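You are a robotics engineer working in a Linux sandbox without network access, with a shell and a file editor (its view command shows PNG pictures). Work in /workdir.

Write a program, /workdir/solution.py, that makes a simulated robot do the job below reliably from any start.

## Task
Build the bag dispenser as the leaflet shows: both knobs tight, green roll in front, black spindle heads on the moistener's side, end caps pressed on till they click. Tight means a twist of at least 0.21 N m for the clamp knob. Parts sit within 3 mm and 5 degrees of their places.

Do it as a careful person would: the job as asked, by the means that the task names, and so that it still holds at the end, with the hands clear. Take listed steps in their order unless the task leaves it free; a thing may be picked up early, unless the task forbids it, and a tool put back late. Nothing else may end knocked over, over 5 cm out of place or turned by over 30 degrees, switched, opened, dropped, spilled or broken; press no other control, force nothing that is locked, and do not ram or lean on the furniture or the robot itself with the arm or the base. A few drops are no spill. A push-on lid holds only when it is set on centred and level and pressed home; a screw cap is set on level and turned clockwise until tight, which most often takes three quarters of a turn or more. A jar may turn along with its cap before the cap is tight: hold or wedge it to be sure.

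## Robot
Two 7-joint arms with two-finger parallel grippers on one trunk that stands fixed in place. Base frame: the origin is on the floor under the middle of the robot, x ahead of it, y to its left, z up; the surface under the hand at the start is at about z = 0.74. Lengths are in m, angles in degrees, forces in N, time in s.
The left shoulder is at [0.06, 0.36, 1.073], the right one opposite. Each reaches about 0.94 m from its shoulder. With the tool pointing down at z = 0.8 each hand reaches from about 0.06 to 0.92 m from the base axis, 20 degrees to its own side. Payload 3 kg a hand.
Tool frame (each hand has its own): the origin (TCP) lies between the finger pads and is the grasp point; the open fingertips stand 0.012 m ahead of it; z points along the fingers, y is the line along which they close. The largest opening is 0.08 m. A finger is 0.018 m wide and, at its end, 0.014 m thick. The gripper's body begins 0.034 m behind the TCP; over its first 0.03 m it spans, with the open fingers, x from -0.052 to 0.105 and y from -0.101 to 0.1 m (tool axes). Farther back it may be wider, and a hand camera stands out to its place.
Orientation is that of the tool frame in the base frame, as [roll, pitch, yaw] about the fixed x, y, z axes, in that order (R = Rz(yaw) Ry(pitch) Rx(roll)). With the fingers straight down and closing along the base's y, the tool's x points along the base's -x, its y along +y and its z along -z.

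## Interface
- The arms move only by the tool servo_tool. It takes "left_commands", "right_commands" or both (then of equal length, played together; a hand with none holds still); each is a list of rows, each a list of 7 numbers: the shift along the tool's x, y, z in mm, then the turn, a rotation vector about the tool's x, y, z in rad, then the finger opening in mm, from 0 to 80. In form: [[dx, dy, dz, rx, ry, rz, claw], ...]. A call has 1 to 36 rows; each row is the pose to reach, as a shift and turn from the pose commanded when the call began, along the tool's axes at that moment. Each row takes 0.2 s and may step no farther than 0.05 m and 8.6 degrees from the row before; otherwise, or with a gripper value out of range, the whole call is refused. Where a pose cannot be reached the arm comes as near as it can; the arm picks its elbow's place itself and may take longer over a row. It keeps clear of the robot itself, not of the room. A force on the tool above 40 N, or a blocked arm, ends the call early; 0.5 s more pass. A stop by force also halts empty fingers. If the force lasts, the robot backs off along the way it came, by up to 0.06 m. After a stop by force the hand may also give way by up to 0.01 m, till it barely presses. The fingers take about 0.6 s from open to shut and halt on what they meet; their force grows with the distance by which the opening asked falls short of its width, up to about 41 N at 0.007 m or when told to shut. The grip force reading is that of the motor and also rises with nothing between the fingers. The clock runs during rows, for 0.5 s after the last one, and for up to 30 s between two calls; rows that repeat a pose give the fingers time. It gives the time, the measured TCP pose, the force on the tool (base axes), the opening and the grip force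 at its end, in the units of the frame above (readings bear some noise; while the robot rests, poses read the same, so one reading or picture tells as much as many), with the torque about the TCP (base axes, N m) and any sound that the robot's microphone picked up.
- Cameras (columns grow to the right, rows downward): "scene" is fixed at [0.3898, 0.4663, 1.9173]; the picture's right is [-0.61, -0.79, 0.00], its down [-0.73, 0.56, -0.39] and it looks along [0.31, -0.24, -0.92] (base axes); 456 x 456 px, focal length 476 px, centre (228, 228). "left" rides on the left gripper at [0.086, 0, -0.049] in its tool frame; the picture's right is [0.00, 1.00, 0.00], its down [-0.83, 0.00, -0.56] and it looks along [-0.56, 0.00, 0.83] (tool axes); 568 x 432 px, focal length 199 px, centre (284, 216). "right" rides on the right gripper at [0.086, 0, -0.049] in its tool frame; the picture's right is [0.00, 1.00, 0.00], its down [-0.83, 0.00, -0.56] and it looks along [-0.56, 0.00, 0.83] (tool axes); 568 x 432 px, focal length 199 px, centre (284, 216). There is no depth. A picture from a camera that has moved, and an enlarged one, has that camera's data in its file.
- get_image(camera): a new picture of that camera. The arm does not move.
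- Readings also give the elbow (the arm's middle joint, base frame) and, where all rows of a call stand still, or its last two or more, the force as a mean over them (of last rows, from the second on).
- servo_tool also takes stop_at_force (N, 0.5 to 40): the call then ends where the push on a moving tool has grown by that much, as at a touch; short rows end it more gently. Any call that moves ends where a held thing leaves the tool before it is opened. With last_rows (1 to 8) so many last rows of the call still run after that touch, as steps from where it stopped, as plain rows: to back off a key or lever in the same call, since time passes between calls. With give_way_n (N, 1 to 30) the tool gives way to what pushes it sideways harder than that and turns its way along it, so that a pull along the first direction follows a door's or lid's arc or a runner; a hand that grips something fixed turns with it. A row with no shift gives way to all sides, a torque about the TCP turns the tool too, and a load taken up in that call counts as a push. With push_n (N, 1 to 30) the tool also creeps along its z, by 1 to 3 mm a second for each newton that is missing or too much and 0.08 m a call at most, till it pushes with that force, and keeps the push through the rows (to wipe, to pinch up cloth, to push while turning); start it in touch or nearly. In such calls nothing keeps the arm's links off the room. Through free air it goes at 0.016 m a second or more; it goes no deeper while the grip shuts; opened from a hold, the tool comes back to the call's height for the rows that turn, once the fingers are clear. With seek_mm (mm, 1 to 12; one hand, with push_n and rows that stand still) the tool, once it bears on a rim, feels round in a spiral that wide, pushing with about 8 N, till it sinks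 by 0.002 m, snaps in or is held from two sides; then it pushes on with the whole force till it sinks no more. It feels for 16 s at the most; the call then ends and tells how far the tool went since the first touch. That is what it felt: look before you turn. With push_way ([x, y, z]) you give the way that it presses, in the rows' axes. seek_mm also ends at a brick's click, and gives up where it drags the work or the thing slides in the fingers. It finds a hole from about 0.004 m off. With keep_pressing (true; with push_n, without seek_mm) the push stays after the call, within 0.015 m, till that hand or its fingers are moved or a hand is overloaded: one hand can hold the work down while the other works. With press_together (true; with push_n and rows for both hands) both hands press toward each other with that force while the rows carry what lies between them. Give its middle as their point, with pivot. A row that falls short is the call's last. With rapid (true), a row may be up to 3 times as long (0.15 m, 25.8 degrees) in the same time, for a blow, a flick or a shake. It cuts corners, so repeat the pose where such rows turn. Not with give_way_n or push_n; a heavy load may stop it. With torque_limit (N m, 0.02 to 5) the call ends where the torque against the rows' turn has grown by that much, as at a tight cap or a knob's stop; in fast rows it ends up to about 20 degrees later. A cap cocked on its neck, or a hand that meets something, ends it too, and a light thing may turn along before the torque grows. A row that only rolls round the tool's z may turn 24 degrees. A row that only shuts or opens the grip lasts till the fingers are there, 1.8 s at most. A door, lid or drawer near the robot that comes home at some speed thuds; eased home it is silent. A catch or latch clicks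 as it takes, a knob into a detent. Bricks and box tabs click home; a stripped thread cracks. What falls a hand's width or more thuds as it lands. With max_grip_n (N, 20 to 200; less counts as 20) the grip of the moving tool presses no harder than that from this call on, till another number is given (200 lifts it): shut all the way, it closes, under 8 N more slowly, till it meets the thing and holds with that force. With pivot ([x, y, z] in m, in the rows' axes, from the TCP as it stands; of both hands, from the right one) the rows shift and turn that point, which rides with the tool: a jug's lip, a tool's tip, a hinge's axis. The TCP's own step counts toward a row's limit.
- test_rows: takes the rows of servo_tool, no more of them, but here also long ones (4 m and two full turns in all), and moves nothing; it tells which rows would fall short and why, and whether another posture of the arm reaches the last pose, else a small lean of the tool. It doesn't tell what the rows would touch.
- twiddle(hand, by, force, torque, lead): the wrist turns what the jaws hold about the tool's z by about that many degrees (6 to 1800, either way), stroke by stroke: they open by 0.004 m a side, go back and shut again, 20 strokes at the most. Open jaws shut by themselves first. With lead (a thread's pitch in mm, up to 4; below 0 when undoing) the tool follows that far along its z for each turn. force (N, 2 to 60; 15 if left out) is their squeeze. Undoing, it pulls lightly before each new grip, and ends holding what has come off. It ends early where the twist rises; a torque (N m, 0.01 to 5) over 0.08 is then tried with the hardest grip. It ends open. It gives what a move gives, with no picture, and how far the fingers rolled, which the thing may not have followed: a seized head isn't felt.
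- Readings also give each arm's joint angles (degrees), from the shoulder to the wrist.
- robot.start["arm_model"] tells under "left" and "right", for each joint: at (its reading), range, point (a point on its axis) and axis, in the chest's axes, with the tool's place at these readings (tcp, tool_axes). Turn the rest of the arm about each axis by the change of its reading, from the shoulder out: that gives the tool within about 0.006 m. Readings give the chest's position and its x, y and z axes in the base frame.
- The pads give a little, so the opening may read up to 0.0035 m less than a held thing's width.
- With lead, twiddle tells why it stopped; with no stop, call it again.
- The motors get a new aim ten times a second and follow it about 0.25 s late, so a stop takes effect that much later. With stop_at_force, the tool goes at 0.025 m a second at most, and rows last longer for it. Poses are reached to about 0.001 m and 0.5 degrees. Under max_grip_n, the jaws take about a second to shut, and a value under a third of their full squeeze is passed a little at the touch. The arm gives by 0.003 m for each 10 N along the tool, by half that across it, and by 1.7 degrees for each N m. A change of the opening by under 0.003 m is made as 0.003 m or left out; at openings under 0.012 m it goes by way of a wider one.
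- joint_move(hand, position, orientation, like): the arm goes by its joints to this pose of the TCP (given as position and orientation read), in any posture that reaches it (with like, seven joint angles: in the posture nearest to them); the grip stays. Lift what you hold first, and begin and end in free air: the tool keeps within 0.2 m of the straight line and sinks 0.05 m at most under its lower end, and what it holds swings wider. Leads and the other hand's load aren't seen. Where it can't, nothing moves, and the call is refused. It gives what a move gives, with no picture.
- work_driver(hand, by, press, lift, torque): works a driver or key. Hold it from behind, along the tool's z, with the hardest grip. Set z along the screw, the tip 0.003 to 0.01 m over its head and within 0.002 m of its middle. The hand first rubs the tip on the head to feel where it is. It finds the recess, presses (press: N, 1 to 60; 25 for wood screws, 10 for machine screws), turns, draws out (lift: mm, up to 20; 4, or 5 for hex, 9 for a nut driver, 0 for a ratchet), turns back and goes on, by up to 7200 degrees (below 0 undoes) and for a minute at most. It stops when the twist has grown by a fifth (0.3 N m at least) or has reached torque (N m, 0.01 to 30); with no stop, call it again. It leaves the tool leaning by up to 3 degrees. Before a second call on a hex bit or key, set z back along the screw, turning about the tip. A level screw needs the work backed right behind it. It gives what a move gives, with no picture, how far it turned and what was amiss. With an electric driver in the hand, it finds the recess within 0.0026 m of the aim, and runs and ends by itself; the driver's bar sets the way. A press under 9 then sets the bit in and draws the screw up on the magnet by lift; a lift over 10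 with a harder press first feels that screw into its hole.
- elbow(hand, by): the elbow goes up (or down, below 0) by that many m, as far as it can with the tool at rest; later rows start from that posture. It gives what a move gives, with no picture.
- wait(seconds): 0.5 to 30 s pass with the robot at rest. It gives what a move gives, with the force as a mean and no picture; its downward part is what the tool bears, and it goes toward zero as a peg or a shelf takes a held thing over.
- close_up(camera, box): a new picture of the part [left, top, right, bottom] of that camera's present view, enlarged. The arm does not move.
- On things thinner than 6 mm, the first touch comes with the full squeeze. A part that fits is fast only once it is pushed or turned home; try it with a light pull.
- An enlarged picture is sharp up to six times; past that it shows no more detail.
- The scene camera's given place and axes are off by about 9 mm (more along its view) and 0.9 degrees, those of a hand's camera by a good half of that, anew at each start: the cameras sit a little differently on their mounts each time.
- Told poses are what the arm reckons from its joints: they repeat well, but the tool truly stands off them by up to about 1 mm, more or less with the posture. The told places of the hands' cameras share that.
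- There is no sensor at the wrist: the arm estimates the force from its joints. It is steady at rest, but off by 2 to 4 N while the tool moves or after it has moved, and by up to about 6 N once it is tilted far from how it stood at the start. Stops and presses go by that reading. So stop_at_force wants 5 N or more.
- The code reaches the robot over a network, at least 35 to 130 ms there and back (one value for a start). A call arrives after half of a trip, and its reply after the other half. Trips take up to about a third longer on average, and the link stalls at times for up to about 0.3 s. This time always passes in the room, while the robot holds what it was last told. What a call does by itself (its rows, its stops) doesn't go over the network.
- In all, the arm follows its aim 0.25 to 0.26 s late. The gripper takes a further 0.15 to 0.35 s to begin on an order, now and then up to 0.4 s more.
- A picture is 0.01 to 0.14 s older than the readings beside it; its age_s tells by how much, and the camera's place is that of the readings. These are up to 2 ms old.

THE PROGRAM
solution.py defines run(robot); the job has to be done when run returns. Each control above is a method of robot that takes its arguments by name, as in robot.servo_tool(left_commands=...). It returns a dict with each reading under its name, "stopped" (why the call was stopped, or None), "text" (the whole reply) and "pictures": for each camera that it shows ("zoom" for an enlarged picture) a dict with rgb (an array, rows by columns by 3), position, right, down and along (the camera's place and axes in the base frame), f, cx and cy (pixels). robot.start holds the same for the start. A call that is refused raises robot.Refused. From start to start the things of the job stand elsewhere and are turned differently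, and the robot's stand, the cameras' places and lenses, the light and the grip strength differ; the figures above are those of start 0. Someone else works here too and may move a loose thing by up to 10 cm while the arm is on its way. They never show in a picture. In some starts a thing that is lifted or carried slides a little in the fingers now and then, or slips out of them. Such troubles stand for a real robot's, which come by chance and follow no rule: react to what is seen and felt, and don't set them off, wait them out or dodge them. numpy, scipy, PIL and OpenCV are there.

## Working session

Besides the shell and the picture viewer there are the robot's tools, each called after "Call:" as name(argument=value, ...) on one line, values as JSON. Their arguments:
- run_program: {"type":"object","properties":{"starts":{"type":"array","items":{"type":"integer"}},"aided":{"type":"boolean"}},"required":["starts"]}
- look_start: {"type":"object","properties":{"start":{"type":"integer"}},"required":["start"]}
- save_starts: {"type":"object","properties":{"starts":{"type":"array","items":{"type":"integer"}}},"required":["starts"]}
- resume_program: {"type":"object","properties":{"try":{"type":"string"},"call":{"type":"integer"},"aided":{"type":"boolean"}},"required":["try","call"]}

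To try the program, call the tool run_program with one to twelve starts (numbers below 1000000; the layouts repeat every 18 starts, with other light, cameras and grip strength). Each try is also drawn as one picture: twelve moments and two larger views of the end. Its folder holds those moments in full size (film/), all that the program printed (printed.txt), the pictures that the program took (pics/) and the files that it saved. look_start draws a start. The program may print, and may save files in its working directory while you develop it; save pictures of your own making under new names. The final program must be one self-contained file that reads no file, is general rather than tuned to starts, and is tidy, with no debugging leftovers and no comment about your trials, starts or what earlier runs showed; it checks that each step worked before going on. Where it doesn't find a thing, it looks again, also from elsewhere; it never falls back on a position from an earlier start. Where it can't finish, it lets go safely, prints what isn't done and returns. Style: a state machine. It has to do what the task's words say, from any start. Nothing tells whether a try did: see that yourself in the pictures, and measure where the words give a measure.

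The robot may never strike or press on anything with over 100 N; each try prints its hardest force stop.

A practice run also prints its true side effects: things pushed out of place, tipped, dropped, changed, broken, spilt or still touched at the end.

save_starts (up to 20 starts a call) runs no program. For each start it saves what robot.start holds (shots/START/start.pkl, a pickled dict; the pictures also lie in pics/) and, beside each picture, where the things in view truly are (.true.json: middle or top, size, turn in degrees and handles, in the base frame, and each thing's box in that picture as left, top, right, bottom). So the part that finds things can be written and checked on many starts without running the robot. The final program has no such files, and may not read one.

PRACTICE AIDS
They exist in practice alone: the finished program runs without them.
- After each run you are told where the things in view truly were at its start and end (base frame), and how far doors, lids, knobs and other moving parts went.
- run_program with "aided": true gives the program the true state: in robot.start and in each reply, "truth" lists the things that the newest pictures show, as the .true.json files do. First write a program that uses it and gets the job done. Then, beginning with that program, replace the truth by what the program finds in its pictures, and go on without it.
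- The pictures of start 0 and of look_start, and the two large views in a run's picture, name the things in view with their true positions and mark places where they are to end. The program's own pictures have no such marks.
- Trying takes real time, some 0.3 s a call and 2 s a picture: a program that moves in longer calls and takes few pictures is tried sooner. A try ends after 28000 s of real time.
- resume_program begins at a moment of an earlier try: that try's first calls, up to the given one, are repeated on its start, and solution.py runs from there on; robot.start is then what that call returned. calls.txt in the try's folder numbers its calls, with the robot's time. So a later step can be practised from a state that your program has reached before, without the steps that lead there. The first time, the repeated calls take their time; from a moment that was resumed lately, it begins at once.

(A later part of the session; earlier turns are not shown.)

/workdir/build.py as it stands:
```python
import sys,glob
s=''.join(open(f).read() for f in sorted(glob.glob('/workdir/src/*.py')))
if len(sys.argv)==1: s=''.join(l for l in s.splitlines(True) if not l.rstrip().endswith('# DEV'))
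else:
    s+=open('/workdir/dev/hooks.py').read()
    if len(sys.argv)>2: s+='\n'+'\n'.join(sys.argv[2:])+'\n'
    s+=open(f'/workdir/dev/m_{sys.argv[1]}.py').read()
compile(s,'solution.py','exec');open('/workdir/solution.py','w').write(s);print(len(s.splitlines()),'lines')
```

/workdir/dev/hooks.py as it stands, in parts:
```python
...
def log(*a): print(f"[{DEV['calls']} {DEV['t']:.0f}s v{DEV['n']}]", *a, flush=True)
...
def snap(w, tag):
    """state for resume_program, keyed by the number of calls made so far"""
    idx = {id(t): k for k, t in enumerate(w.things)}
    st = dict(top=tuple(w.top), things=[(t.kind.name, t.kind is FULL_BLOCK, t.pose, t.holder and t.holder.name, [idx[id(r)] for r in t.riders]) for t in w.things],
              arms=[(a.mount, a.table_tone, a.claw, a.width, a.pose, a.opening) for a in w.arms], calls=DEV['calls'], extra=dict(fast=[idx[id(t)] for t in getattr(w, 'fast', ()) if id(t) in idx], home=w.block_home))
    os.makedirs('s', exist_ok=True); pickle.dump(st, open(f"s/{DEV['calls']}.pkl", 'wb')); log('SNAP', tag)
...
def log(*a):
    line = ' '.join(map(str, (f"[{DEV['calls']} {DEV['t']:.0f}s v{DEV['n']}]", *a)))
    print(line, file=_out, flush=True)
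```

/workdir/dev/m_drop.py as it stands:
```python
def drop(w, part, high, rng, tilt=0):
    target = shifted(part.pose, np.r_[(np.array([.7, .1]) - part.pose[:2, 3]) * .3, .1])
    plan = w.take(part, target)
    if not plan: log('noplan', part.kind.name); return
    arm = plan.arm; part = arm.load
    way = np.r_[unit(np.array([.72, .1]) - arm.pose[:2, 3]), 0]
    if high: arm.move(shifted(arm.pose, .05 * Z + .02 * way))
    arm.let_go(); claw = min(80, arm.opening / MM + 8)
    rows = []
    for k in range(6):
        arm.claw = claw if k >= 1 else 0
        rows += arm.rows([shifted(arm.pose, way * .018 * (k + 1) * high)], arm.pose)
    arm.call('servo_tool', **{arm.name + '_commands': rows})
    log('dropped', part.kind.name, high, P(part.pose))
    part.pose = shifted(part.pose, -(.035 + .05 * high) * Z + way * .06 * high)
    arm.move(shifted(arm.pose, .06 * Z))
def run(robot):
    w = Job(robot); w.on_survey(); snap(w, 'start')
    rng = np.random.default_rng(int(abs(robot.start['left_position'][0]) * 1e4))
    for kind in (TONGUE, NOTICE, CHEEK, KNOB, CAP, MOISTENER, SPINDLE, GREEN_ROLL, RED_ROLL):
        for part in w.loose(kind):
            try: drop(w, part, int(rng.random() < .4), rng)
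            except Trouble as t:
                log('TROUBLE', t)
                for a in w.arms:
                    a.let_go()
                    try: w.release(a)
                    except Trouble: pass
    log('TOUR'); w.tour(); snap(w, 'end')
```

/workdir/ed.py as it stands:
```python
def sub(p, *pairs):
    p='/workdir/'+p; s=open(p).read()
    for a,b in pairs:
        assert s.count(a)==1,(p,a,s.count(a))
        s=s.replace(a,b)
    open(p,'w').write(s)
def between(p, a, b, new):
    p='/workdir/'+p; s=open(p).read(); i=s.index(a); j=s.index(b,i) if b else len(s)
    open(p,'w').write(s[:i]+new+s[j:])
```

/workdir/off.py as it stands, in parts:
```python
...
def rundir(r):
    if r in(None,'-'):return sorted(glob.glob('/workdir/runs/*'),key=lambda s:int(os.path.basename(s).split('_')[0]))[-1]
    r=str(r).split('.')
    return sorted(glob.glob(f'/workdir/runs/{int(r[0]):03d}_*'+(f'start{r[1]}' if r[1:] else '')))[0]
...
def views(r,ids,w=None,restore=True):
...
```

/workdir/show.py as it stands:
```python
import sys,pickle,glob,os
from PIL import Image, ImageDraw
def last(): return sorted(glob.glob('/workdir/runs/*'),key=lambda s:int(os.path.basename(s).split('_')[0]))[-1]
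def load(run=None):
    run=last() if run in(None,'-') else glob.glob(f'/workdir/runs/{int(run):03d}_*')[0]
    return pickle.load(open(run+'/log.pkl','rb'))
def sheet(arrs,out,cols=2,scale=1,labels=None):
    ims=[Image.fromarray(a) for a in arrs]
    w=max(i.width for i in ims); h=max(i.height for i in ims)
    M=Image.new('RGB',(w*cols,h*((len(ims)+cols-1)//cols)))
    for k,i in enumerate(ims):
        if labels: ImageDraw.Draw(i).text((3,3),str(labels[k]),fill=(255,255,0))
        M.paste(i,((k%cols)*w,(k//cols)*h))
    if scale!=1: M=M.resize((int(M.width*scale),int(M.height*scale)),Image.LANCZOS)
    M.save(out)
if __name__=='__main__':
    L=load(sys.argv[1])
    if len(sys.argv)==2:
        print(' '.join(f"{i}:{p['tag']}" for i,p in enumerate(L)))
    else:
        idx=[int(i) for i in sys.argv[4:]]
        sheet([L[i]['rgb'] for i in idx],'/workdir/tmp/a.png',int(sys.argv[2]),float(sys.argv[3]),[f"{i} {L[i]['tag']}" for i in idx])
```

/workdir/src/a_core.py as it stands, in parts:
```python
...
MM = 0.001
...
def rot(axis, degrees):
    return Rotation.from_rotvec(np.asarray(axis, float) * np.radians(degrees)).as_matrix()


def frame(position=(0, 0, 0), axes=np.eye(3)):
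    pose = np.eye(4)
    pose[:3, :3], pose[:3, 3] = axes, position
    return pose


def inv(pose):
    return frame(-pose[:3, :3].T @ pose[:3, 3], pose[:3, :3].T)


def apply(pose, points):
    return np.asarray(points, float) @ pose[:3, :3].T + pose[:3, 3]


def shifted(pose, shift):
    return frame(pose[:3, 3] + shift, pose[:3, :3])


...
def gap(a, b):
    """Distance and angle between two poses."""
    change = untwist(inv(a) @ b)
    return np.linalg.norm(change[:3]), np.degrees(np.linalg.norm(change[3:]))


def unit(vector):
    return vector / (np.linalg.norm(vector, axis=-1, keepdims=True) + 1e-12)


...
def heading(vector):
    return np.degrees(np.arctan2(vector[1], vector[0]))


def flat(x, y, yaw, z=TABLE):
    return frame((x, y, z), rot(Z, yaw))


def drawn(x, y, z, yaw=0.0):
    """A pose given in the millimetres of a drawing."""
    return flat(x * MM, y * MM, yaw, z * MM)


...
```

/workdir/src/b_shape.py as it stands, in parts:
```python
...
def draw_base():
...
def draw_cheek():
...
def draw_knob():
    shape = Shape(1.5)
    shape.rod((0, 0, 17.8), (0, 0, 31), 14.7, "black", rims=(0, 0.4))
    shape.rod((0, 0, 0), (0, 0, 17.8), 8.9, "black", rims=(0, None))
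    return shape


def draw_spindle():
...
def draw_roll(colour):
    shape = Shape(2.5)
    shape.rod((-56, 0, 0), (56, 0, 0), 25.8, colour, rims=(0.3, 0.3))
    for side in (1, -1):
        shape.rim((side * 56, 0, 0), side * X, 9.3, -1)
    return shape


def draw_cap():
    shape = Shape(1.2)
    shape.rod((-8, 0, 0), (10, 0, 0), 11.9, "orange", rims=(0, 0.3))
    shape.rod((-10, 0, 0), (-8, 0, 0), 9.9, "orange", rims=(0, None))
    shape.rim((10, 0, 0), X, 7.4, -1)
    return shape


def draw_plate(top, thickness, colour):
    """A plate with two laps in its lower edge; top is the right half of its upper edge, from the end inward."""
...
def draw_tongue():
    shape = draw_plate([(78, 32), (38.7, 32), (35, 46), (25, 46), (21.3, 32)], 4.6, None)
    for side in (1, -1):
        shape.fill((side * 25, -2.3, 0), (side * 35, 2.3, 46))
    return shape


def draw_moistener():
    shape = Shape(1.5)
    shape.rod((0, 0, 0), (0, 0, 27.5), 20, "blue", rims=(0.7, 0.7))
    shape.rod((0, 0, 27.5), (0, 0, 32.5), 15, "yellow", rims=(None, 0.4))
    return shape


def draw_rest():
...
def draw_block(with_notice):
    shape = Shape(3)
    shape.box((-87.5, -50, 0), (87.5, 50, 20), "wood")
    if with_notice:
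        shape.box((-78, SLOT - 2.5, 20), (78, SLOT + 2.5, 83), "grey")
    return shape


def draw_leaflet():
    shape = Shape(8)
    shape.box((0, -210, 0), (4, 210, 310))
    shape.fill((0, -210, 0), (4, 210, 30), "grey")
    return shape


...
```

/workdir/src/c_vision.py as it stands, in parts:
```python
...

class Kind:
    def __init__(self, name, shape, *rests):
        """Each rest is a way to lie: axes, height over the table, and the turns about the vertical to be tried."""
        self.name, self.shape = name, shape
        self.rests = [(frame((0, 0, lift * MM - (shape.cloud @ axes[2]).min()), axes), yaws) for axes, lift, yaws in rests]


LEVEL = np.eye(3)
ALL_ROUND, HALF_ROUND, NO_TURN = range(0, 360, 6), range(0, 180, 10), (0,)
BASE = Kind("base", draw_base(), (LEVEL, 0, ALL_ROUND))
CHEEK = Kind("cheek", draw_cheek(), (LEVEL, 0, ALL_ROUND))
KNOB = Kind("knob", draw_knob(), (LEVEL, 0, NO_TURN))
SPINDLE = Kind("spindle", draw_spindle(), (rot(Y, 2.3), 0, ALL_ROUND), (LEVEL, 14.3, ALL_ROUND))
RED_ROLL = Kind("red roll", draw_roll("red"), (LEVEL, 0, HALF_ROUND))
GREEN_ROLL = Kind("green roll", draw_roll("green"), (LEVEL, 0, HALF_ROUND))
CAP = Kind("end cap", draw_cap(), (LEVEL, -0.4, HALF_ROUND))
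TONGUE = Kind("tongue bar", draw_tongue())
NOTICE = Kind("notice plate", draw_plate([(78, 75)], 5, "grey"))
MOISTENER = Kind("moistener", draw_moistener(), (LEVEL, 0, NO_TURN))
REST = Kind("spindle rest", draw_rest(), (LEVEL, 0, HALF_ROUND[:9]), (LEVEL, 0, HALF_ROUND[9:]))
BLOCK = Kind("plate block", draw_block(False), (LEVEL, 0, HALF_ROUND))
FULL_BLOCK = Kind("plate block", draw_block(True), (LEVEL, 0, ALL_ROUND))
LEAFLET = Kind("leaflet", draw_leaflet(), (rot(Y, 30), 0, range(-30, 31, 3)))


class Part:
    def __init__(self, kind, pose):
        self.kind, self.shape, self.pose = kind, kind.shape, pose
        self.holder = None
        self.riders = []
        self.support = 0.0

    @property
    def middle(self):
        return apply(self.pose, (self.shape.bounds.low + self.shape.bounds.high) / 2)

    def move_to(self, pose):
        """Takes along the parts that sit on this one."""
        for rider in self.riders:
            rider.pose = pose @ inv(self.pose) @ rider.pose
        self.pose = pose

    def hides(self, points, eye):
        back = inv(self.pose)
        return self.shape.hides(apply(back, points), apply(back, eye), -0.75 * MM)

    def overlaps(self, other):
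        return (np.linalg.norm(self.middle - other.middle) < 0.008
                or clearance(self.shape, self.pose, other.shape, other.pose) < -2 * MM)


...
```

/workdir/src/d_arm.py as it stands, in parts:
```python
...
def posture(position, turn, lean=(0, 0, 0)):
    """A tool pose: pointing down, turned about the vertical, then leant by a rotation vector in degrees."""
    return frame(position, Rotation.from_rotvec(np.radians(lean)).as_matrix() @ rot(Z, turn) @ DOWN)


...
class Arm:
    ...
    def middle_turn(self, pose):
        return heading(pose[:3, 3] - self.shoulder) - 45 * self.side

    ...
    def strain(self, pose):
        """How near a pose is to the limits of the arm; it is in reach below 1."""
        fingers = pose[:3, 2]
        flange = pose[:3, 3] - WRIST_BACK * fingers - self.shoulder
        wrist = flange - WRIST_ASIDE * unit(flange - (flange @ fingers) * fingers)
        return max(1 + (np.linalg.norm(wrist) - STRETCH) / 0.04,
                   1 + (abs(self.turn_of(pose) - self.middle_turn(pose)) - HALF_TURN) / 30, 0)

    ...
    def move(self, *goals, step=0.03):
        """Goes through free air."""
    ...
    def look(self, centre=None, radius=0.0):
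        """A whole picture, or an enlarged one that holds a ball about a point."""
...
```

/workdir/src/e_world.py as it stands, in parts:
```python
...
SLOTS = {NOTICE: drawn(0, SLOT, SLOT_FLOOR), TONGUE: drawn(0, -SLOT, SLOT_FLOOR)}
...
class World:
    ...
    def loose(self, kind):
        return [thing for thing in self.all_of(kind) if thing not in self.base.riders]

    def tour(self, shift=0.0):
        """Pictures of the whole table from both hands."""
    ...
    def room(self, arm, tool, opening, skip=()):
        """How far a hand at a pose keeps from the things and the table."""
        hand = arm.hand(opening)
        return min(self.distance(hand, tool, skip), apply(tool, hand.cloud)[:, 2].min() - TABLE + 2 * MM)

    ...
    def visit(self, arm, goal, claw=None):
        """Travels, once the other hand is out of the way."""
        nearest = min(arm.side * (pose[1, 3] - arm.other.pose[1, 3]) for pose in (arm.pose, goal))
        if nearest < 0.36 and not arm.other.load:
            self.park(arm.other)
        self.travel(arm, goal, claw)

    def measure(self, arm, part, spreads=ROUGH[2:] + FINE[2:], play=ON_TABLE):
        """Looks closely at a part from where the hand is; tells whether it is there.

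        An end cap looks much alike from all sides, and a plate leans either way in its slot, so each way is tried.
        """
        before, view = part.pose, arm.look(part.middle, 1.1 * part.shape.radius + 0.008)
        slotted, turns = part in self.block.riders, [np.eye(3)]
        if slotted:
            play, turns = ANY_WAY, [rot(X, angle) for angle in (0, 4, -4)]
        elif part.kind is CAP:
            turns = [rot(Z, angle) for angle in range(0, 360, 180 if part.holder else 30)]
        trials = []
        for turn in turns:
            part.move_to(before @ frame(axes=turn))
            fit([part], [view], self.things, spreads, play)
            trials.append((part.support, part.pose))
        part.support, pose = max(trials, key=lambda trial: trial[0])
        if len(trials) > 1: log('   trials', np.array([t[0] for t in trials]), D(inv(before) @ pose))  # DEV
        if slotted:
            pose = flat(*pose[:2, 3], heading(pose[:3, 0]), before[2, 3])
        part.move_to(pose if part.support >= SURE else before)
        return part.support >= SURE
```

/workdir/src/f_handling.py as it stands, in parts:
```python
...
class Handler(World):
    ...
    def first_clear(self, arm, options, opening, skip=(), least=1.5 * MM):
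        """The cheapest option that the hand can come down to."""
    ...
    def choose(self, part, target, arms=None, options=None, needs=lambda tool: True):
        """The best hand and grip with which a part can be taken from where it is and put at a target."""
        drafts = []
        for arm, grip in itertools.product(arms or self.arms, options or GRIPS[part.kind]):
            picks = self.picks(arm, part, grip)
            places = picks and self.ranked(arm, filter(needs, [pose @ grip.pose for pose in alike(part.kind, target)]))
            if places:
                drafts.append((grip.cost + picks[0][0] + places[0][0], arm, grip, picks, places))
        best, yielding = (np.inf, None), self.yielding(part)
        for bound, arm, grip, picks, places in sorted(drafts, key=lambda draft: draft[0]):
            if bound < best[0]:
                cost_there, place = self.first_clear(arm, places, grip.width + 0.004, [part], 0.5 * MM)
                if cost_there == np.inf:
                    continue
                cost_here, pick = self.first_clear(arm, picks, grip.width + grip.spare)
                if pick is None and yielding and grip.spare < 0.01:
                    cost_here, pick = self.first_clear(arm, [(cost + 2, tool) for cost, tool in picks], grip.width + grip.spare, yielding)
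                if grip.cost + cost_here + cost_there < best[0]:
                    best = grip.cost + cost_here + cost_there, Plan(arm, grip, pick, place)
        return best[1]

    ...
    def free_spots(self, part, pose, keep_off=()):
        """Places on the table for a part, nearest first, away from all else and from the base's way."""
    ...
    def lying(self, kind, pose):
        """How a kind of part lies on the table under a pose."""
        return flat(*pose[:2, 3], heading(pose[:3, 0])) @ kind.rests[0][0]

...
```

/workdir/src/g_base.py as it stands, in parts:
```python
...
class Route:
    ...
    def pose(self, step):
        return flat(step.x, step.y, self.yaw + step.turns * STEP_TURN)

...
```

Call:
run_program(starts=[50,51,57])

```text
start 50: the program ran to its end; ended at 313 s after 169 calls; force stops 1, the hardest at 40 N; side effects: none; picture: runs/042_start50/film.png
truly, at the start (base frame, m): dispenser base middle [0.802, 0.014, 0.754], turned 95.0 degrees; dispenser cheek middle [0.878, -0.238, 0.782], turned 86.0 degrees; dispenser cheek middle [0.849, 0.282, 0.782], turned 9.0 degrees; green produce roll middle [0.637, 0.27, 0.765], turned 160.0 degrees; roll spindle middle [0.643, -0.357, 0.766], turned -144.0 degrees; red produce roll middle [0.723, 0.32, 0.765], turned -180.0 degrees; roll spindle middle [0.693, -0.324, 0.766], turned -144.0 degrees; tongue bar middle [0.792, 0.487, 0.771], turned -91.0 degrees; notice plate middle [0.848, 0.486, 0.785], turned -91.0 degrees; finger moistener middle [0.849, -0.366, 0.756], turned -75.0 degrees; clamp knob middle [0.599, -0.126, 0.755], turned -95.0 degrees; clamp knob middle [0.678, -0.172, 0.755], turned -87.0 degrees; end cap middle [0.647, 0.502, 0.751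], turned -152.0 degrees; end cap middle [0.628, 0.459, 0.751], turned -175.0 degrees; spindle rest middle [0.661, -0.33, 0.754], turned -56.0 degrees
truly, at the end (base frame, m): dispenser base middle [0.802, 0.014, 0.754], turned 95.0 degrees; dispenser cheek middle [0.848, -0.175, 0.782], turned 83.0 degrees; dispenser cheek middle [0.848, 0.283, 0.782], turned 10.0 degrees; green produce roll middle [0.635, 0.264, 0.766], turned -2.0 degrees; roll spindle middle [0.643, -0.358, 0.766], turned -145.0 degrees; red produce roll middle [0.723, 0.32, 0.765], turned -180.0 degrees; roll spindle middle [0.693, -0.323, 0.766], turned -145.0 degrees; tongue bar middle [0.792, 0.487, 0.771], turned -91.0 degrees; notice plate middle [0.848, 0.487, 0.785], turned -91.0 degrees; finger moistener middle [0.849, -0.365, 0.756], turned -75.0 degrees; clamp knob middle [0.599, -0.126, 0.755], turned -96.0 degrees; clamp knob middle [0.604, -0.015, 0.753], turned -2.0 degrees; end cap middle [0.644, 0.396, 0.751], turned -178.0 degrees; bread bag roll middle [0.674, -0.687, 0.762], turned 0.0 degrees; spindle rest middle [0.661, -0.33, 0.754], turned -56.0 degrees; snack bag roll middle [0.674, -0.762, 0.762], turned 0.0 degrees

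start 51: the program ran to its end; ended at 311 s after 171 calls; force stops 0; side effects: none; picture: runs/042_start51/film.png
truly, at the start (base frame, m): dispenser base middle [0.761, 0.071, 0.754], turned -179.0 degrees; dispenser cheek middle [0.69, -0.113, 0.782], turned -64.0 degrees; dispenser cheek middle [0.881, 0.225, 0.782], turned 88.0 degrees; green produce roll middle [0.635, 0.328, 0.765], turned -174.0 degrees; roll spindle middle [0.635, -0.393, 0.766], turned 173.0 degrees; red produce roll middle [0.723, 0.322, 0.765], turned 179.0 degrees; roll spindle middle [0.694, -0.403, 0.766], turned 173.0 degrees; tongue bar middle [0.808, 0.389, 0.771], turned -103.0 degrees; notice plate middle [0.863, 0.376, 0.785], turned -103.0 degrees; finger moistener middle [0.829, -0.451, 0.756], turned -42.0 degrees; clamp knob middle [0.647, -0.226, 0.755], turned -17.0 degrees; clamp knob middle [0.786, -0.275, 0.755], turned -103.0 degrees; end cap middle [0.68, 0.467, 0.751], turned 177.0 degrees; end cap middle [0.673, 0.417, 0.751], turned 168.0 degrees; spindle rest middle [0.666, -0.386, 0.754], turned -99.0 degrees; plate block middle [0.835, 0.382, 0.75], turned -103.0 degrees
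truly, at the end (base frame, m):

start 57: the program ran to its end; ended at 281 s after 146 calls; force stops 0; side effects: none; picture: runs/042_start57/film.png
truly, at the start (base frame, m): dispenser base middle [0.769, 0.058, 0.754], turned 55.0 degrees; dispenser cheek middle [0.864, -0.235, 0.782], turned 66.0 degrees; dispenser cheek middle [0.958, 0.385, 0.782], turned -8.0 degrees; green produce roll middle [0.615, 0.345, 0.765], turned -174.0 degrees; roll spindle middle [0.645, -0.312, 0.766], turned 153.0 degrees; red produce roll middle [0.737, 0.341, 0.765], turned 178.0 degrees; roll spindle middle [0.697, -0.341, 0.766], turned 153.0 degrees; tongue bar middle [0.806, 0.438, 0.771], turned -90.0 degrees; notice plate middle [0.862, 0.438, 0.785], turned -90.0 degrees; finger moistener middle [0.862, -0.381, 0.756], turned -99.0 degrees; clamp knob middle [0.656, -0.175, 0.755], turned -83.0 degrees; clamp knob middle [0.594, -0.178, 0.755], turned -100.0 degrees; end cap middle [0.678, 0.405, 0.751], turned -165.0 degrees; end cap middle [0.634, 0.453, 0.751], turned -171.0 degrees; spindle rest middle [0.677, -0.316, 0.754], turned -120.0 degrees; plate block middle [0.834, 0.438, 0.75], turned -90.0 degrees
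truly, at the end (base frame, m): dispenser base middle [0.769, 0.058, 0.754], turned 55.0 degrees; dispenser cheek middle [0.858, -0.235, 0.782], turned 66.0 degrees; dispenser cheek middle [0.958, 0.385, 0.782], turned -8.0 degrees; green produce roll middle [0.616, 0.345, 0.766], turned -174.0 degrees; roll spindle middle [0.646, -0.31, 0.766], turned 151.0 degrees; red produce roll middle [0.738, 0.341, 0.766], turned -2.0 degrees; roll spindle middle [0.698, -0.34, 0.766], turned 152.0 degrees; tongue bar middle [0.806, 0.438, 0.771], turned -90.0 degrees; notice plate middle [0.862, 0.438, 0.785], turned -90.0 degrees; finger moistener middle [0.845, -0.327, 0.756], turned -99.0 degrees; clamp knob middle [0.672, -0.116, 0.755], turned -83.0 degrees; clamp knob middle [0.606, -0.246, 0.755], turned -100.0 degrees; end cap middle [0.678, 0.4, 0.751], turned -169.0 degrees; end cap middle [0.642, 0.451, 0.751], turned 18.0 degrees; bread bag roll middle [0.674, -0.687, 0.762], turned 0.0 degrees; spindle rest middle [0.677, -0.316, 0.754], turned -120.0 degrees
```

```bash
cd /workdir && for s in 50 51 57; do echo $s; grep "dropped\|TROUBLE\|noplan\|TOUR\|SLIP\|force on" runs/042_start$s/log.txt | sed 's/  */ /g' | cut -c1-110 | awk '{ $2=""; print}' | sed 's/\[ *\([0-9.-]*\) .*\]$//' | tr '\n' ';'; echo; done; python3 - <<'E'
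import glob,cv2
from show import sheet
ims=[cv2.imread(sorted(glob.glob(f'/workdir/runs/042_start{s}/film/*'))[k])[...,::-1] for s,k in ((50,-3),(51,-3),(57,-3))]
print(sorted(glob.glob('/workdir/runs/042_start50/film/*'))[-4:], ims[0].shape)
E
ls runs/042_start50/film
```

```text
50
[18  v8] noplan tongue bar;;;;;;;;;;;;[147  v33] left servo_tool {} [718.5 320.6 777. ] [165.5 0.3 89.7] F [ 0.7 -1.6 3.7] M [0.26 0.26 0.01] w;[147  v33] missed [-0.16 -0.22 -6.7 ] [ 0.5 -0.27 -0.16] stopped in row 7 (left hand): the force on the to;[147  v33] TROUBLE the left hand did not get there: stopped in row 7 (left hand): the force on the tool pa;[151  v33] TOUR;
51
[18  v8] noplan tongue bar;;;;;;;;;;;;[148  v33] TROUBLE the left hand did not get there: out of reach;[153  v33] TOUR;
57
[18  v8] noplan tongue bar;[18  v8] noplan notice plate;;[29  v10] noplan cheek;;[44  v13] TROUBLE the knob is not where it was thought to be;;;;;;;;[128  v29] TOUR;
['/workdir/runs/042_start50/film/08_194s.png', '/workdir/runs/042_start50/film/09_228s.png', '/workdir/runs/042_start50/film/10_274s.png', '/workdir/runs/042_start50/film/11_313s.png'] (400, 640, 3)
00_0s.png
01_18s.png
02_39s.png
03_76s.png
04_94s.png
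05_112s.png
06_134s.png
07_163s.png
08_194s.png
09_228s.png
10_274s.png
11_313s.png
```

```bash
cd /workdir && for s in 50 51 57; do grep "dropped\|noplan" runs/042_start$s/log.txt | awk '{printf "%s %s %s; ", $5,$6,($7==0||$7==1)?$7:""}'; echo; done; python3 - <<'E'
from off import *
ims=[];lab=[]
for s,ids in ((50,(34,39)),(51,(34,39)),(57,(30,35))):
    w,vs=views(f'42.{s}',ids); ims+=[v.rgb[:330] for v in vs]; lab+=[f'{s}:{i}' for i in ids]
sheet(ims,'/workdir/tmp/a.png',2,1.0,lab)
E
```

```text
tongue bar ; notice plate 0; cheek 1 ; cheek 0 ; knob 0 ; knob 1 ; end cap 1; end cap 1; moistener 0 ; spindle 0 ; spindle 0 ; green roll 0; 
tongue bar ; notice plate 0; cheek 0 ; cheek 0 ; knob 1 ; knob 0 ; end cap 1; end cap 1; moistener 0 ; spindle 0 ; spindle 1 ; green roll 0; 
tongue bar ; notice plate ; cheek 0 ; cheek  ; knob 1 ; end cap 0; end cap 0; moistener 1 ; spindle 0 ; spindle 0 ; green roll 0; red roll 0; 
```

View /workdir/tmp/a.png

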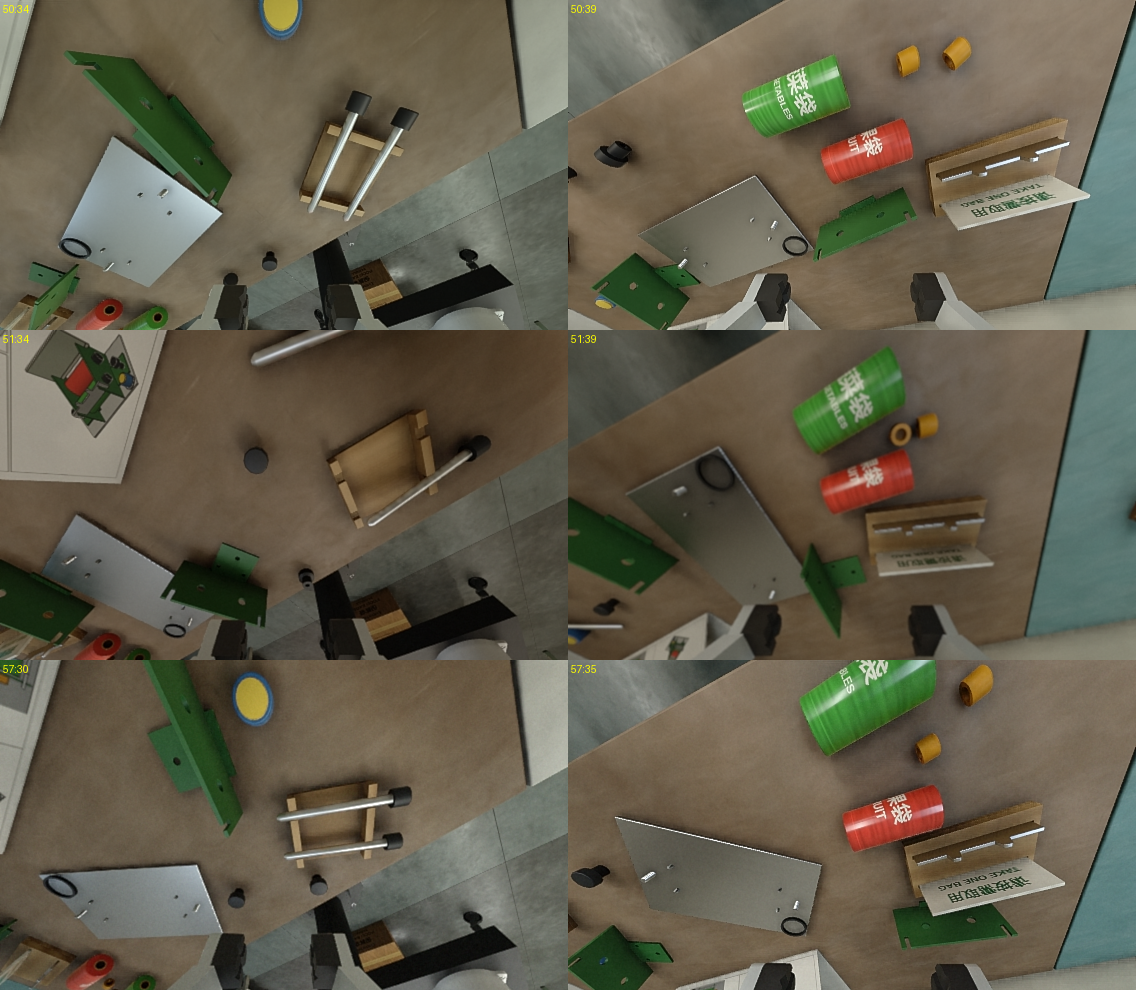

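```bash
cd /workdir && python3 - <<'E'
from off import *
import glob
# find views that look at the notice's back face most squarely
best=[]
for run in ('41.48','41.49','41.47'):
    n=len(glob.glob(rundir(run)+'/v/*.pkl'))
    for i in list(range(8))+list(range(n-45,n)):
        d=pickle.load(open(f'{rundir(run)}/v/{i:03d}.pkl','rb'))
        for nme,p,h in d['things']:
            if nme=='notice plate':
                cam=d['tool']@d['mount']; c=apply(p,[0,0,.045]); e=apply(inv(p),cam[:3,3])-[0,0,.045]; l=apply(inv(cam),c)
                px=d['f']*l[:2]/l[2]+d['c']
                if l[2]>0 and 0<px[0]<568 and 0<px[1]<330: best.append((e[1]/np.linalg.norm(e)**3*d['f']**2/1e6,run,i))
best.sort(reverse=True); print(best[:3])
ims=[views(r,[i])[1][0].rgb for _,r,i in best[:2]]
sheet(ims,'/workdir/tmp/a.png',2,.8,[b[2] for b in best[:2]])
E
```

```text
[(np.float64(0.09221820068864331), '41.47', 189), (np.float64(0.07763189958236488), '41.47', 215), (np.float64(0.07638043147806436), '41.47', 176)]
```

View /workdir/tmp/a.png

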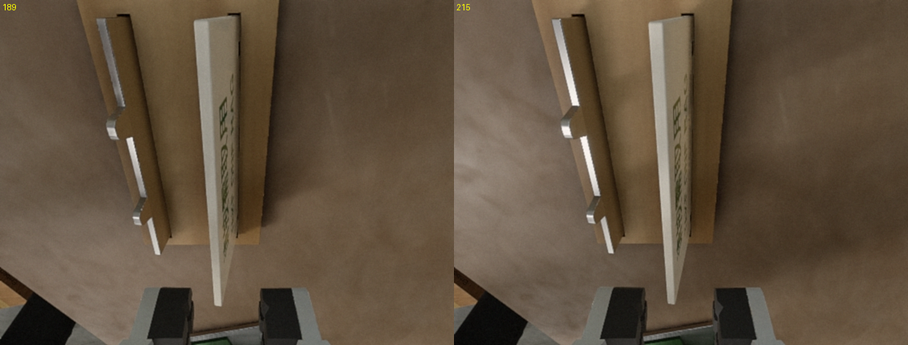

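```bash
cd /workdir && python3 - <<'E'
from ed import *
between('src/c_vision.py','class Kind:','class Part:','''class Kind:
    def __init__(self, name, shape, *rests, falls=()):
        """Rests are the usual ways to lie and falls those after a drop: axes, height over the table, and turns to be tried."""
        self.name, self.shape = name, shape
        self.rests, self.falls = ([(frame((0, 0, lift * MM - (shape.cloud @ axes[2]).min()), axes), yaws)
                                   for axes, lift, yaws in ways] for ways in (rests, falls))


def tipped(axis, yaws, *angles):
    return [(rot(axis, angle), 0, yaws) for angle in angles]


LEVEL = np.eye(3)
ALL_ROUND, HALF_ROUND, CLOCK, NO_TURN = range(0, 360, 6), range(0, 180, 10), range(0, 360, 30), (0,)
PLATE_FALLS = tipped(X, ALL_ROUND, 90, 72, 108, 50, 130)
BASE = Kind("base", draw_base(), (LEVEL, 0, ALL_ROUND))
CHEEK = Kind("cheek", draw_cheek(), (LEVEL, 0, ALL_ROUND), falls=tipped(Y, ALL_ROUND, -97.4, 128.7))
KNOB = Kind("knob", draw_knob(), (LEVEL, 0, NO_TURN), falls=tipped(Y, CLOCK, 72.5, 90) + tipped(Y, NO_TURN, 180))
SPINDLE = Kind("spindle", draw_spindle(), (rot(Y, 2.3), 0, ALL_ROUND), (LEVEL, 14.3, ALL_ROUND), falls=tipped(Y, ALL_ROUND, 14, -12))
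RED_ROLL = Kind("red roll", draw_roll("red"), (LEVEL, 0, HALF_ROUND), falls=tipped(Y, NO_TURN, 90))
GREEN_ROLL = Kind("green roll", draw_roll("green"), (LEVEL, 0, HALF_ROUND), falls=tipped(Y, NO_TURN, 90))
CAP = Kind("end cap", draw_cap(), (LEVEL, -0.4, CLOCK), falls=tipped(Y, NO_TURN, 90, -90))
TONGUE = Kind("tongue bar", draw_tongue(), (LEVEL, 0, HALF_ROUND), falls=PLATE_FALLS)
NOTICE = Kind("notice plate", draw_plate([(78, 75)], 5, "grey"), (LEVEL, 0, HALF_ROUND), falls=PLATE_FALLS)
MOISTENER = Kind("moistener", draw_moistener(), (LEVEL, 0, NO_TURN), falls=tipped(Y, CLOCK, 90) + tipped(Y, NO_TURN, 180))
REST = Kind("spindle rest", draw_rest(), (LEVEL, 0, HALF_ROUND[:9]), (LEVEL, 0, HALF_ROUND[9:]))
BLOCK = Kind("plate block", draw_block(False), (LEVEL, 0, HALF_ROUND))
FULL_BLOCK = Kind("plate block", draw_block(True), (LEVEL, 0, ALL_ROUND))
LEAFLET = Kind("leaflet", draw_leaflet(), (rot(Y, 30), 0, range(-30, 31, 3)))


''')
sub('src/e_world.py',("    def measure(self, arm, part",'''    def look_round(self, part):
        """Close pictures of a part from up to three sides."""
        options = []
        for arm, lean in itertools.product(self.arms, (0, 15, 30)):
            outward = unit((part.middle - arm.shoulder) * (1, 1, 0))
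            turns = arm.middle_turn(part.pose) + np.array([-110, 0, 110])
            tools = [[posture(part.middle, turn, lean * np.cross(outward, Z)) @ drawn(0, 0, -back - 0.6 * part.shape.radius / MM)
                      for back in (75, 105, 135, 165)] for turn in turns]
            tools = [next((tool for tool in row if arm.strain(tool) < 0.85 and self.room(arm, tool, 0.08) > 0.015), None) for row in tools]
            options.append((arm, [tool for tool in tools if tool is not None], lean / 100 + gap(frame(arm.shoulder), part.pose)[0]))
        arm, tools, _ = min(options, key=lambda option: option[2] - len(option[1]))
        views = []
        for tool in tools:
            self.visit(arm, tool, 80)
            views.append(arm.look(part.middle, 1.1 * part.shape.radius + 0.015))
        return views

    def measure(self, arm, part'''))
sub('src/f_handling.py',("""                    cost_here, pick = self.first_clear(arm, [(cost + 2, tool) for cost, tool in picks], grip.width + grip.spare, yielding)
""","""                    picks = [(cost + 2, tool) for cost, tool in picks if self.room(arm, tool, 0.0, [part]) > 2 * MM]
                    cost_here, pick = self.first_clear(arm, picks, grip.width + grip.spare, yielding)
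"""))
sub('dev/m_drop.py',
("""    for kind in (TONGUE, NOTICE, CHEEK, KNOB, CAP, MOISTENER, SPINDLE, GREEN_ROLL, RED_ROLL):
        for part in w.loose(kind):
            try: drop(w, part, int(rng.random() < .4), rng)
""","""    gone = []
    for kind in (NOTICE, TONGUE, KNOB, CAP, MOISTENER, SPINDLE, CHEEK):
        for part in w.loose(kind)[:1 + (kind is KNOB)]:
            try: gone += drop(w, part, 1, rng) or []
"""),
("log('TOUR'); w.tour(); snap(w, 'end')","""log('TOUR'); w.tour(); snap(w, 'end')
    for part in gone:
        log('ROUND', part.kind.name)
        r = part.shape.radius; part.shape.radius = r + .02
        try: w.look_round(part)
        except Trouble as t: log('TROUBLE', t)
        part.shape.radius = r"""),
("""    way = np.r_[unit(np.array([.72, .1]) - arm.pose[:2, 3]), 0]
    if high: arm.move(shifted(arm.pose, .05 * Z + .02 * way))
""","""    spot = next(w.free_spots(part, shifted(w.lying(part.kind, part.pose), np.r_[(np.array([.72, .1]) - part.pose[:2, 3]) * .2, 0])), part.pose)
    a = rng.random() * 6.28; way = np.array([np.cos(a) * .5, np.sin(a), 0])
    w.visit(arm, shifted(arm.pose, np.r_[spot[:2, 3] - part.pose[:2, 3], .05] - .06 * way))
"""),
("""    arm.move(shifted(arm.pose, .06 * Z))
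""","""    arm.move(shifted(arm.pose, .06 * Z))
    if part.kind in SLOTS: part.pose = flat(*part.pose[:2, 3], heading(part.pose[:3, 0])) @ part.kind.falls[0][0] @ drawn(0, 0, -20)
    return [part]
"""))
E
python3 build.py drop
```

```text
2082 lines
```

Call:
run_program(starts=[68,69,59])

```text
start 68: the program ran to its end; ended at 383 s after 184 calls; force stops 0; side effects: none; picture: runs/043_start68/film.png
truly, at the start (base frame, m): dispenser base middle [0.802, 0.014, 0.754], turned 95.0 degrees; dispenser cheek middle [0.878, -0.238, 0.782], turned 86.0 degrees; dispenser cheek middle [0.849, 0.282, 0.782], turned 9.0 degrees; green produce roll middle [0.637, 0.27, 0.765], turned 160.0 degrees; roll spindle middle [0.643, -0.357, 0.766], turned -144.0 degrees; red produce roll middle [0.723, 0.32, 0.765], turned -180.0 degrees; roll spindle middle [0.693, -0.324, 0.766], turned -144.0 degrees; tongue bar middle [0.792, 0.487, 0.771], turned -91.0 degrees; notice plate middle [0.848, 0.486, 0.785], turned -91.0 degrees; finger moistener middle [0.849, -0.366, 0.756], turned -75.0 degrees; clamp knob middle [0.599, -0.126, 0.755], turned -95.0 degrees; clamp knob middle [0.678, -0.172, 0.755], turned -87.0 degrees; end cap middle [0.647, 0.502, 0.751], turned -152.0 degrees; end cap middle [0.628, 0.459, 0.751], turned -175.0 degrees; spindle rest middle [0.661, -0.33, 0.754], turned -56.0 degrees
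truly, at the end (base frame, m): dispenser base middle [0.802, 0.014, 0.754], turned 95.0 degrees; dispenser cheek middle [0.851, -0.21, 0.782], turned 84.0 degrees; dispenser cheek middle [0.937, 0.289, 0.782], turned 9.0 degrees; green produce roll middle [0.637, 0.27, 0.765], turned 160.0 degrees; roll spindle middle [0.688, -0.212, 0.749], turned 42.0 degrees; red produce roll middle [0.723, 0.32, 0.765], turned -180.0 degrees; roll spindle middle [0.693, -0.324, 0.766], turned -144.0 degrees; tongue bar middle [0.773, 0.307, 0.763], turned -91.0 degrees; notice plate middle [0.689, 0.486, 0.742], turned -92.0 degrees; finger moistener middle [0.818, -0.333, 0.756], turned -75.0 degrees; clamp knob middle [0.63, -0.047, 0.755], turned -97.0 degrees; clamp knob middle [0.682, -0.131, 0.755], turned -88.0 degrees; end cap middle [0.631, 0.503, 0.751], turned -165.0 degrees; end cap middle [0.632, 0.422, 0.751], turned -177.0 degrees; plate block middle [0.82, 0.486, 0.75], turned -91.0 degrees; spindle rest middle [0.661, -0.33, 0.754], turned -56.0 degrees

start 69: the program ran to its end; ended at 330 s after 154 calls; force stops 0; side effects: none; picture: runs/043_start69/film.png
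truly, at the start (base frame, m): dispenser base middle [0.761, 0.071, 0.754], turned -179.0 degrees; dispenser cheek middle [0.69, -0.113, 0.782], turned -64.0 degrees; dispenser cheek middle [0.881, 0.225, 0.782], turned 88.0 degrees; green produce roll middle [0.635, 0.328, 0.765], turned -174.0 degrees; roll spindle middle [0.635, -0.393, 0.766], turned 173.0 degrees; red produce roll middle [0.723, 0.322, 0.765], turned 179.0 degrees; roll spindle middle [0.694, -0.403, 0.766], turned 173.0 degrees; tongue bar middle [0.808, 0.389, 0.771], turned -103.0 degrees; notice plate middle [0.863, 0.376, 0.785], turned -103.0 degrees; finger moistener middle [0.829, -0.451, 0.756], turned -42.0 degrees; clamp knob middle [0.647, -0.226, 0.755], turned -17.0 degrees; clamp knob middle [0.786, -0.275, 0.755], turned -103.0 degrees; end cap middle [0.68, 0.467, 0.751], turned 177.0 degrees; end cap middle [0.673, 0.417, 0.751], turned 168.0 degrees; spindle rest middle [0.666, -0.386, 0.754], turned -99.0 degrees; plate block middle [0.835, 0.382, 0.75], turned -103.0 degrees
truly, at the end (base frame, m): dispenser base middle [0.761, 0.071, 0.754], turned -179.0 degrees; dispenser cheek middle [0.694, -0.123, 0.782], turned -63.0 degrees; dispenser cheek middle [0.881, 0.225, 0.782], turned 88.0 degrees; green produce roll middle [0.635, 0.328, 0.765], turned -174.0 degrees; roll spindle middle [0.836, -0.206, 0.749], turned 167.0 degrees; red produce roll middle [0.723, 0.322, 0.765], turned 179.0 degrees; roll spindle middle [0.694, -0.403, 0.766], turned 172.0 degrees; notice plate middle [0.751, 0.492, 0.742], turned -138.0 degrees; finger moistener middle [0.793, -0.362, 0.756], turned -42.0 degrees; clamp knob middle [0.647, -0.226, 0.755], turned -17.0 degrees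; clamp knob middle [0.795, -0.222, 0.753], turned -130.0 degrees; plate block middle [0.835, 0.382, 0.75], turned -102.0 degrees; spindle rest middle [0.666, -0.386, 0.754], turned -99.0 degrees; leaflet middle [1.025, -0.29, 0.873], turned -77.0 degrees; post block middle [0.894, 0.779, 0.757], turned -90.0 degrees

start 59: the program ran to its end; ended at 308 s after 147 calls; force stops 0; side effects: none; picture: runs/043_start59/film.png
truly, at the start (base frame, m): dispenser base middle [0.751, -0.103, 0.754], turned -1.0 degrees; dispenser cheek middle [0.827, -0.276, 0.782], turned -87.0 degrees; dispenser cheek middle [0.917, 0.119, 0.782], turned 66.0 degrees; green produce roll middle [0.616, 0.212, 0.765], turned -167.0 degrees; roll spindle middle [0.64, -0.443, 0.766], turned -179.0 degrees; red produce roll middle [0.7, 0.262, 0.765], turned 180.0 degrees; roll spindle middle [0.7, -0.444, 0.766], turned -179.0 degrees; tongue bar middle [0.826, 0.373, 0.771], turned -83.0 degrees; notice plate middle [0.881, 0.38, 0.785], turned -83.0 degrees; finger moistener middle [0.839, -0.388, 0.756], turned 65.0 degrees; clamp knob middle [0.623, -0.264, 0.755], turned 82.0 degrees; clamp knob middle [0.7, -0.23, 0.755], turned -100.0 degrees; end cap middle [0.604, 0.357, 0.751], turned 166.0 degrees; end cap middle [0.764, 0.413, 0.751], turned -170.0 degrees; plate block middle [0.853, 0.376, 0.75], turned -83.0 degrees; spindle rest middle [0.671, -0.432, 0.754], turned -92.0 degrees
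truly, at the end (base frame, m): dispenser base middle [0.751, -0.103, 0.754], turned -1.0 degrees; dispenser cheek middle [0.817, -0.281, 0.782], turned -95.0 degrees; dispenser cheek middle [0.917, 0.119, 0.782], turned 66.0 degrees; green produce roll middle [0.616, 0.212, 0.765], turned -167.0 degrees; roll spindle middle [0.64, -0.443, 0.766], turned -179.0 degrees; red produce roll middle [0.7, 0.262, 0.765], turned 180.0 degrees; roll spindle middle [0.752, 0.128, 0.749], turned 4.0 degrees; tongue bar middle [0.826, 0.373, 0.771], turned -83.0 degrees; notice plate middle [0.881, 0.38, 0.785], turned -83.0 degrees; finger moistener middle [0.74, -0.306, 0.756], turned 65.0 degrees; clamp knob middle [0.623, -0.249, 0.755], turned 82.0 degrees; clamp knob middle [0.69, -0.229, 0.755], turned -101.0 degrees; end cap middle [0.604, 0.357, 0.751], turned 166.0 degrees; end cap middle [0.758, 0.335, 0.751], turned -172.0 degrees; leaflet middle [1.054, -0.352, 0.873], turned -94.0 degrees; spindle rest middle [0.671, -0.432, 0.754], turned -92.0 degrees
```

```bash
cd /workdir && for s in 68 69 59; do grep "TROUBLE\|noplan\|TOUR\|SLIP\|ROUND" runs/043_start$s/log.txt | sed 's/^\[[0-9]* [0-9]*s //' | cut -c1-90| tr '\n' ';'; echo; done
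```

```text
v25] TOUR;v33] ROUND notice plate;v36] ROUND tongue bar;v39] ROUND knob;v42] ROUND knob;v45] ROUND end cap;v48] ROUND moistener;v51] ROUND spindle;v54] ROUND cheek;
v15] TROUBLE the knob is not where it was thought to be;v16] TROUBLE the end cap is not where it was thought to be;v22] TOUR;v30] ROUND notice plate;v33] ROUND tongue bar;v36] ROUND knob;v39] ROUND moistener;v42] ROUND spindle;v45] ROUND cheek;
v8] noplan notice plate;v8] noplan tongue bar;v21] TOUR;v29] ROUND knob;v32] ROUND knob;v35] ROUND end cap;v38] ROUND moistener;v41] ROUND spindle;v44] ROUND cheek;
```

```bash
cd /workdir && python3 - <<'E'
from off import *
ims=[];lab=[]
for s,ids in ((68,(34,36,37,38)),(69,(31,33,34,35,37))):
    w,vs=views(f'43.{s}',ids); ims+=[v.rgb for v in vs]; lab+=[f'{s}:{i}' for i in ids]
sheet(ims,'/workdir/tmp/a.png',3,.66,lab)
E
```

```text
(no output)
```

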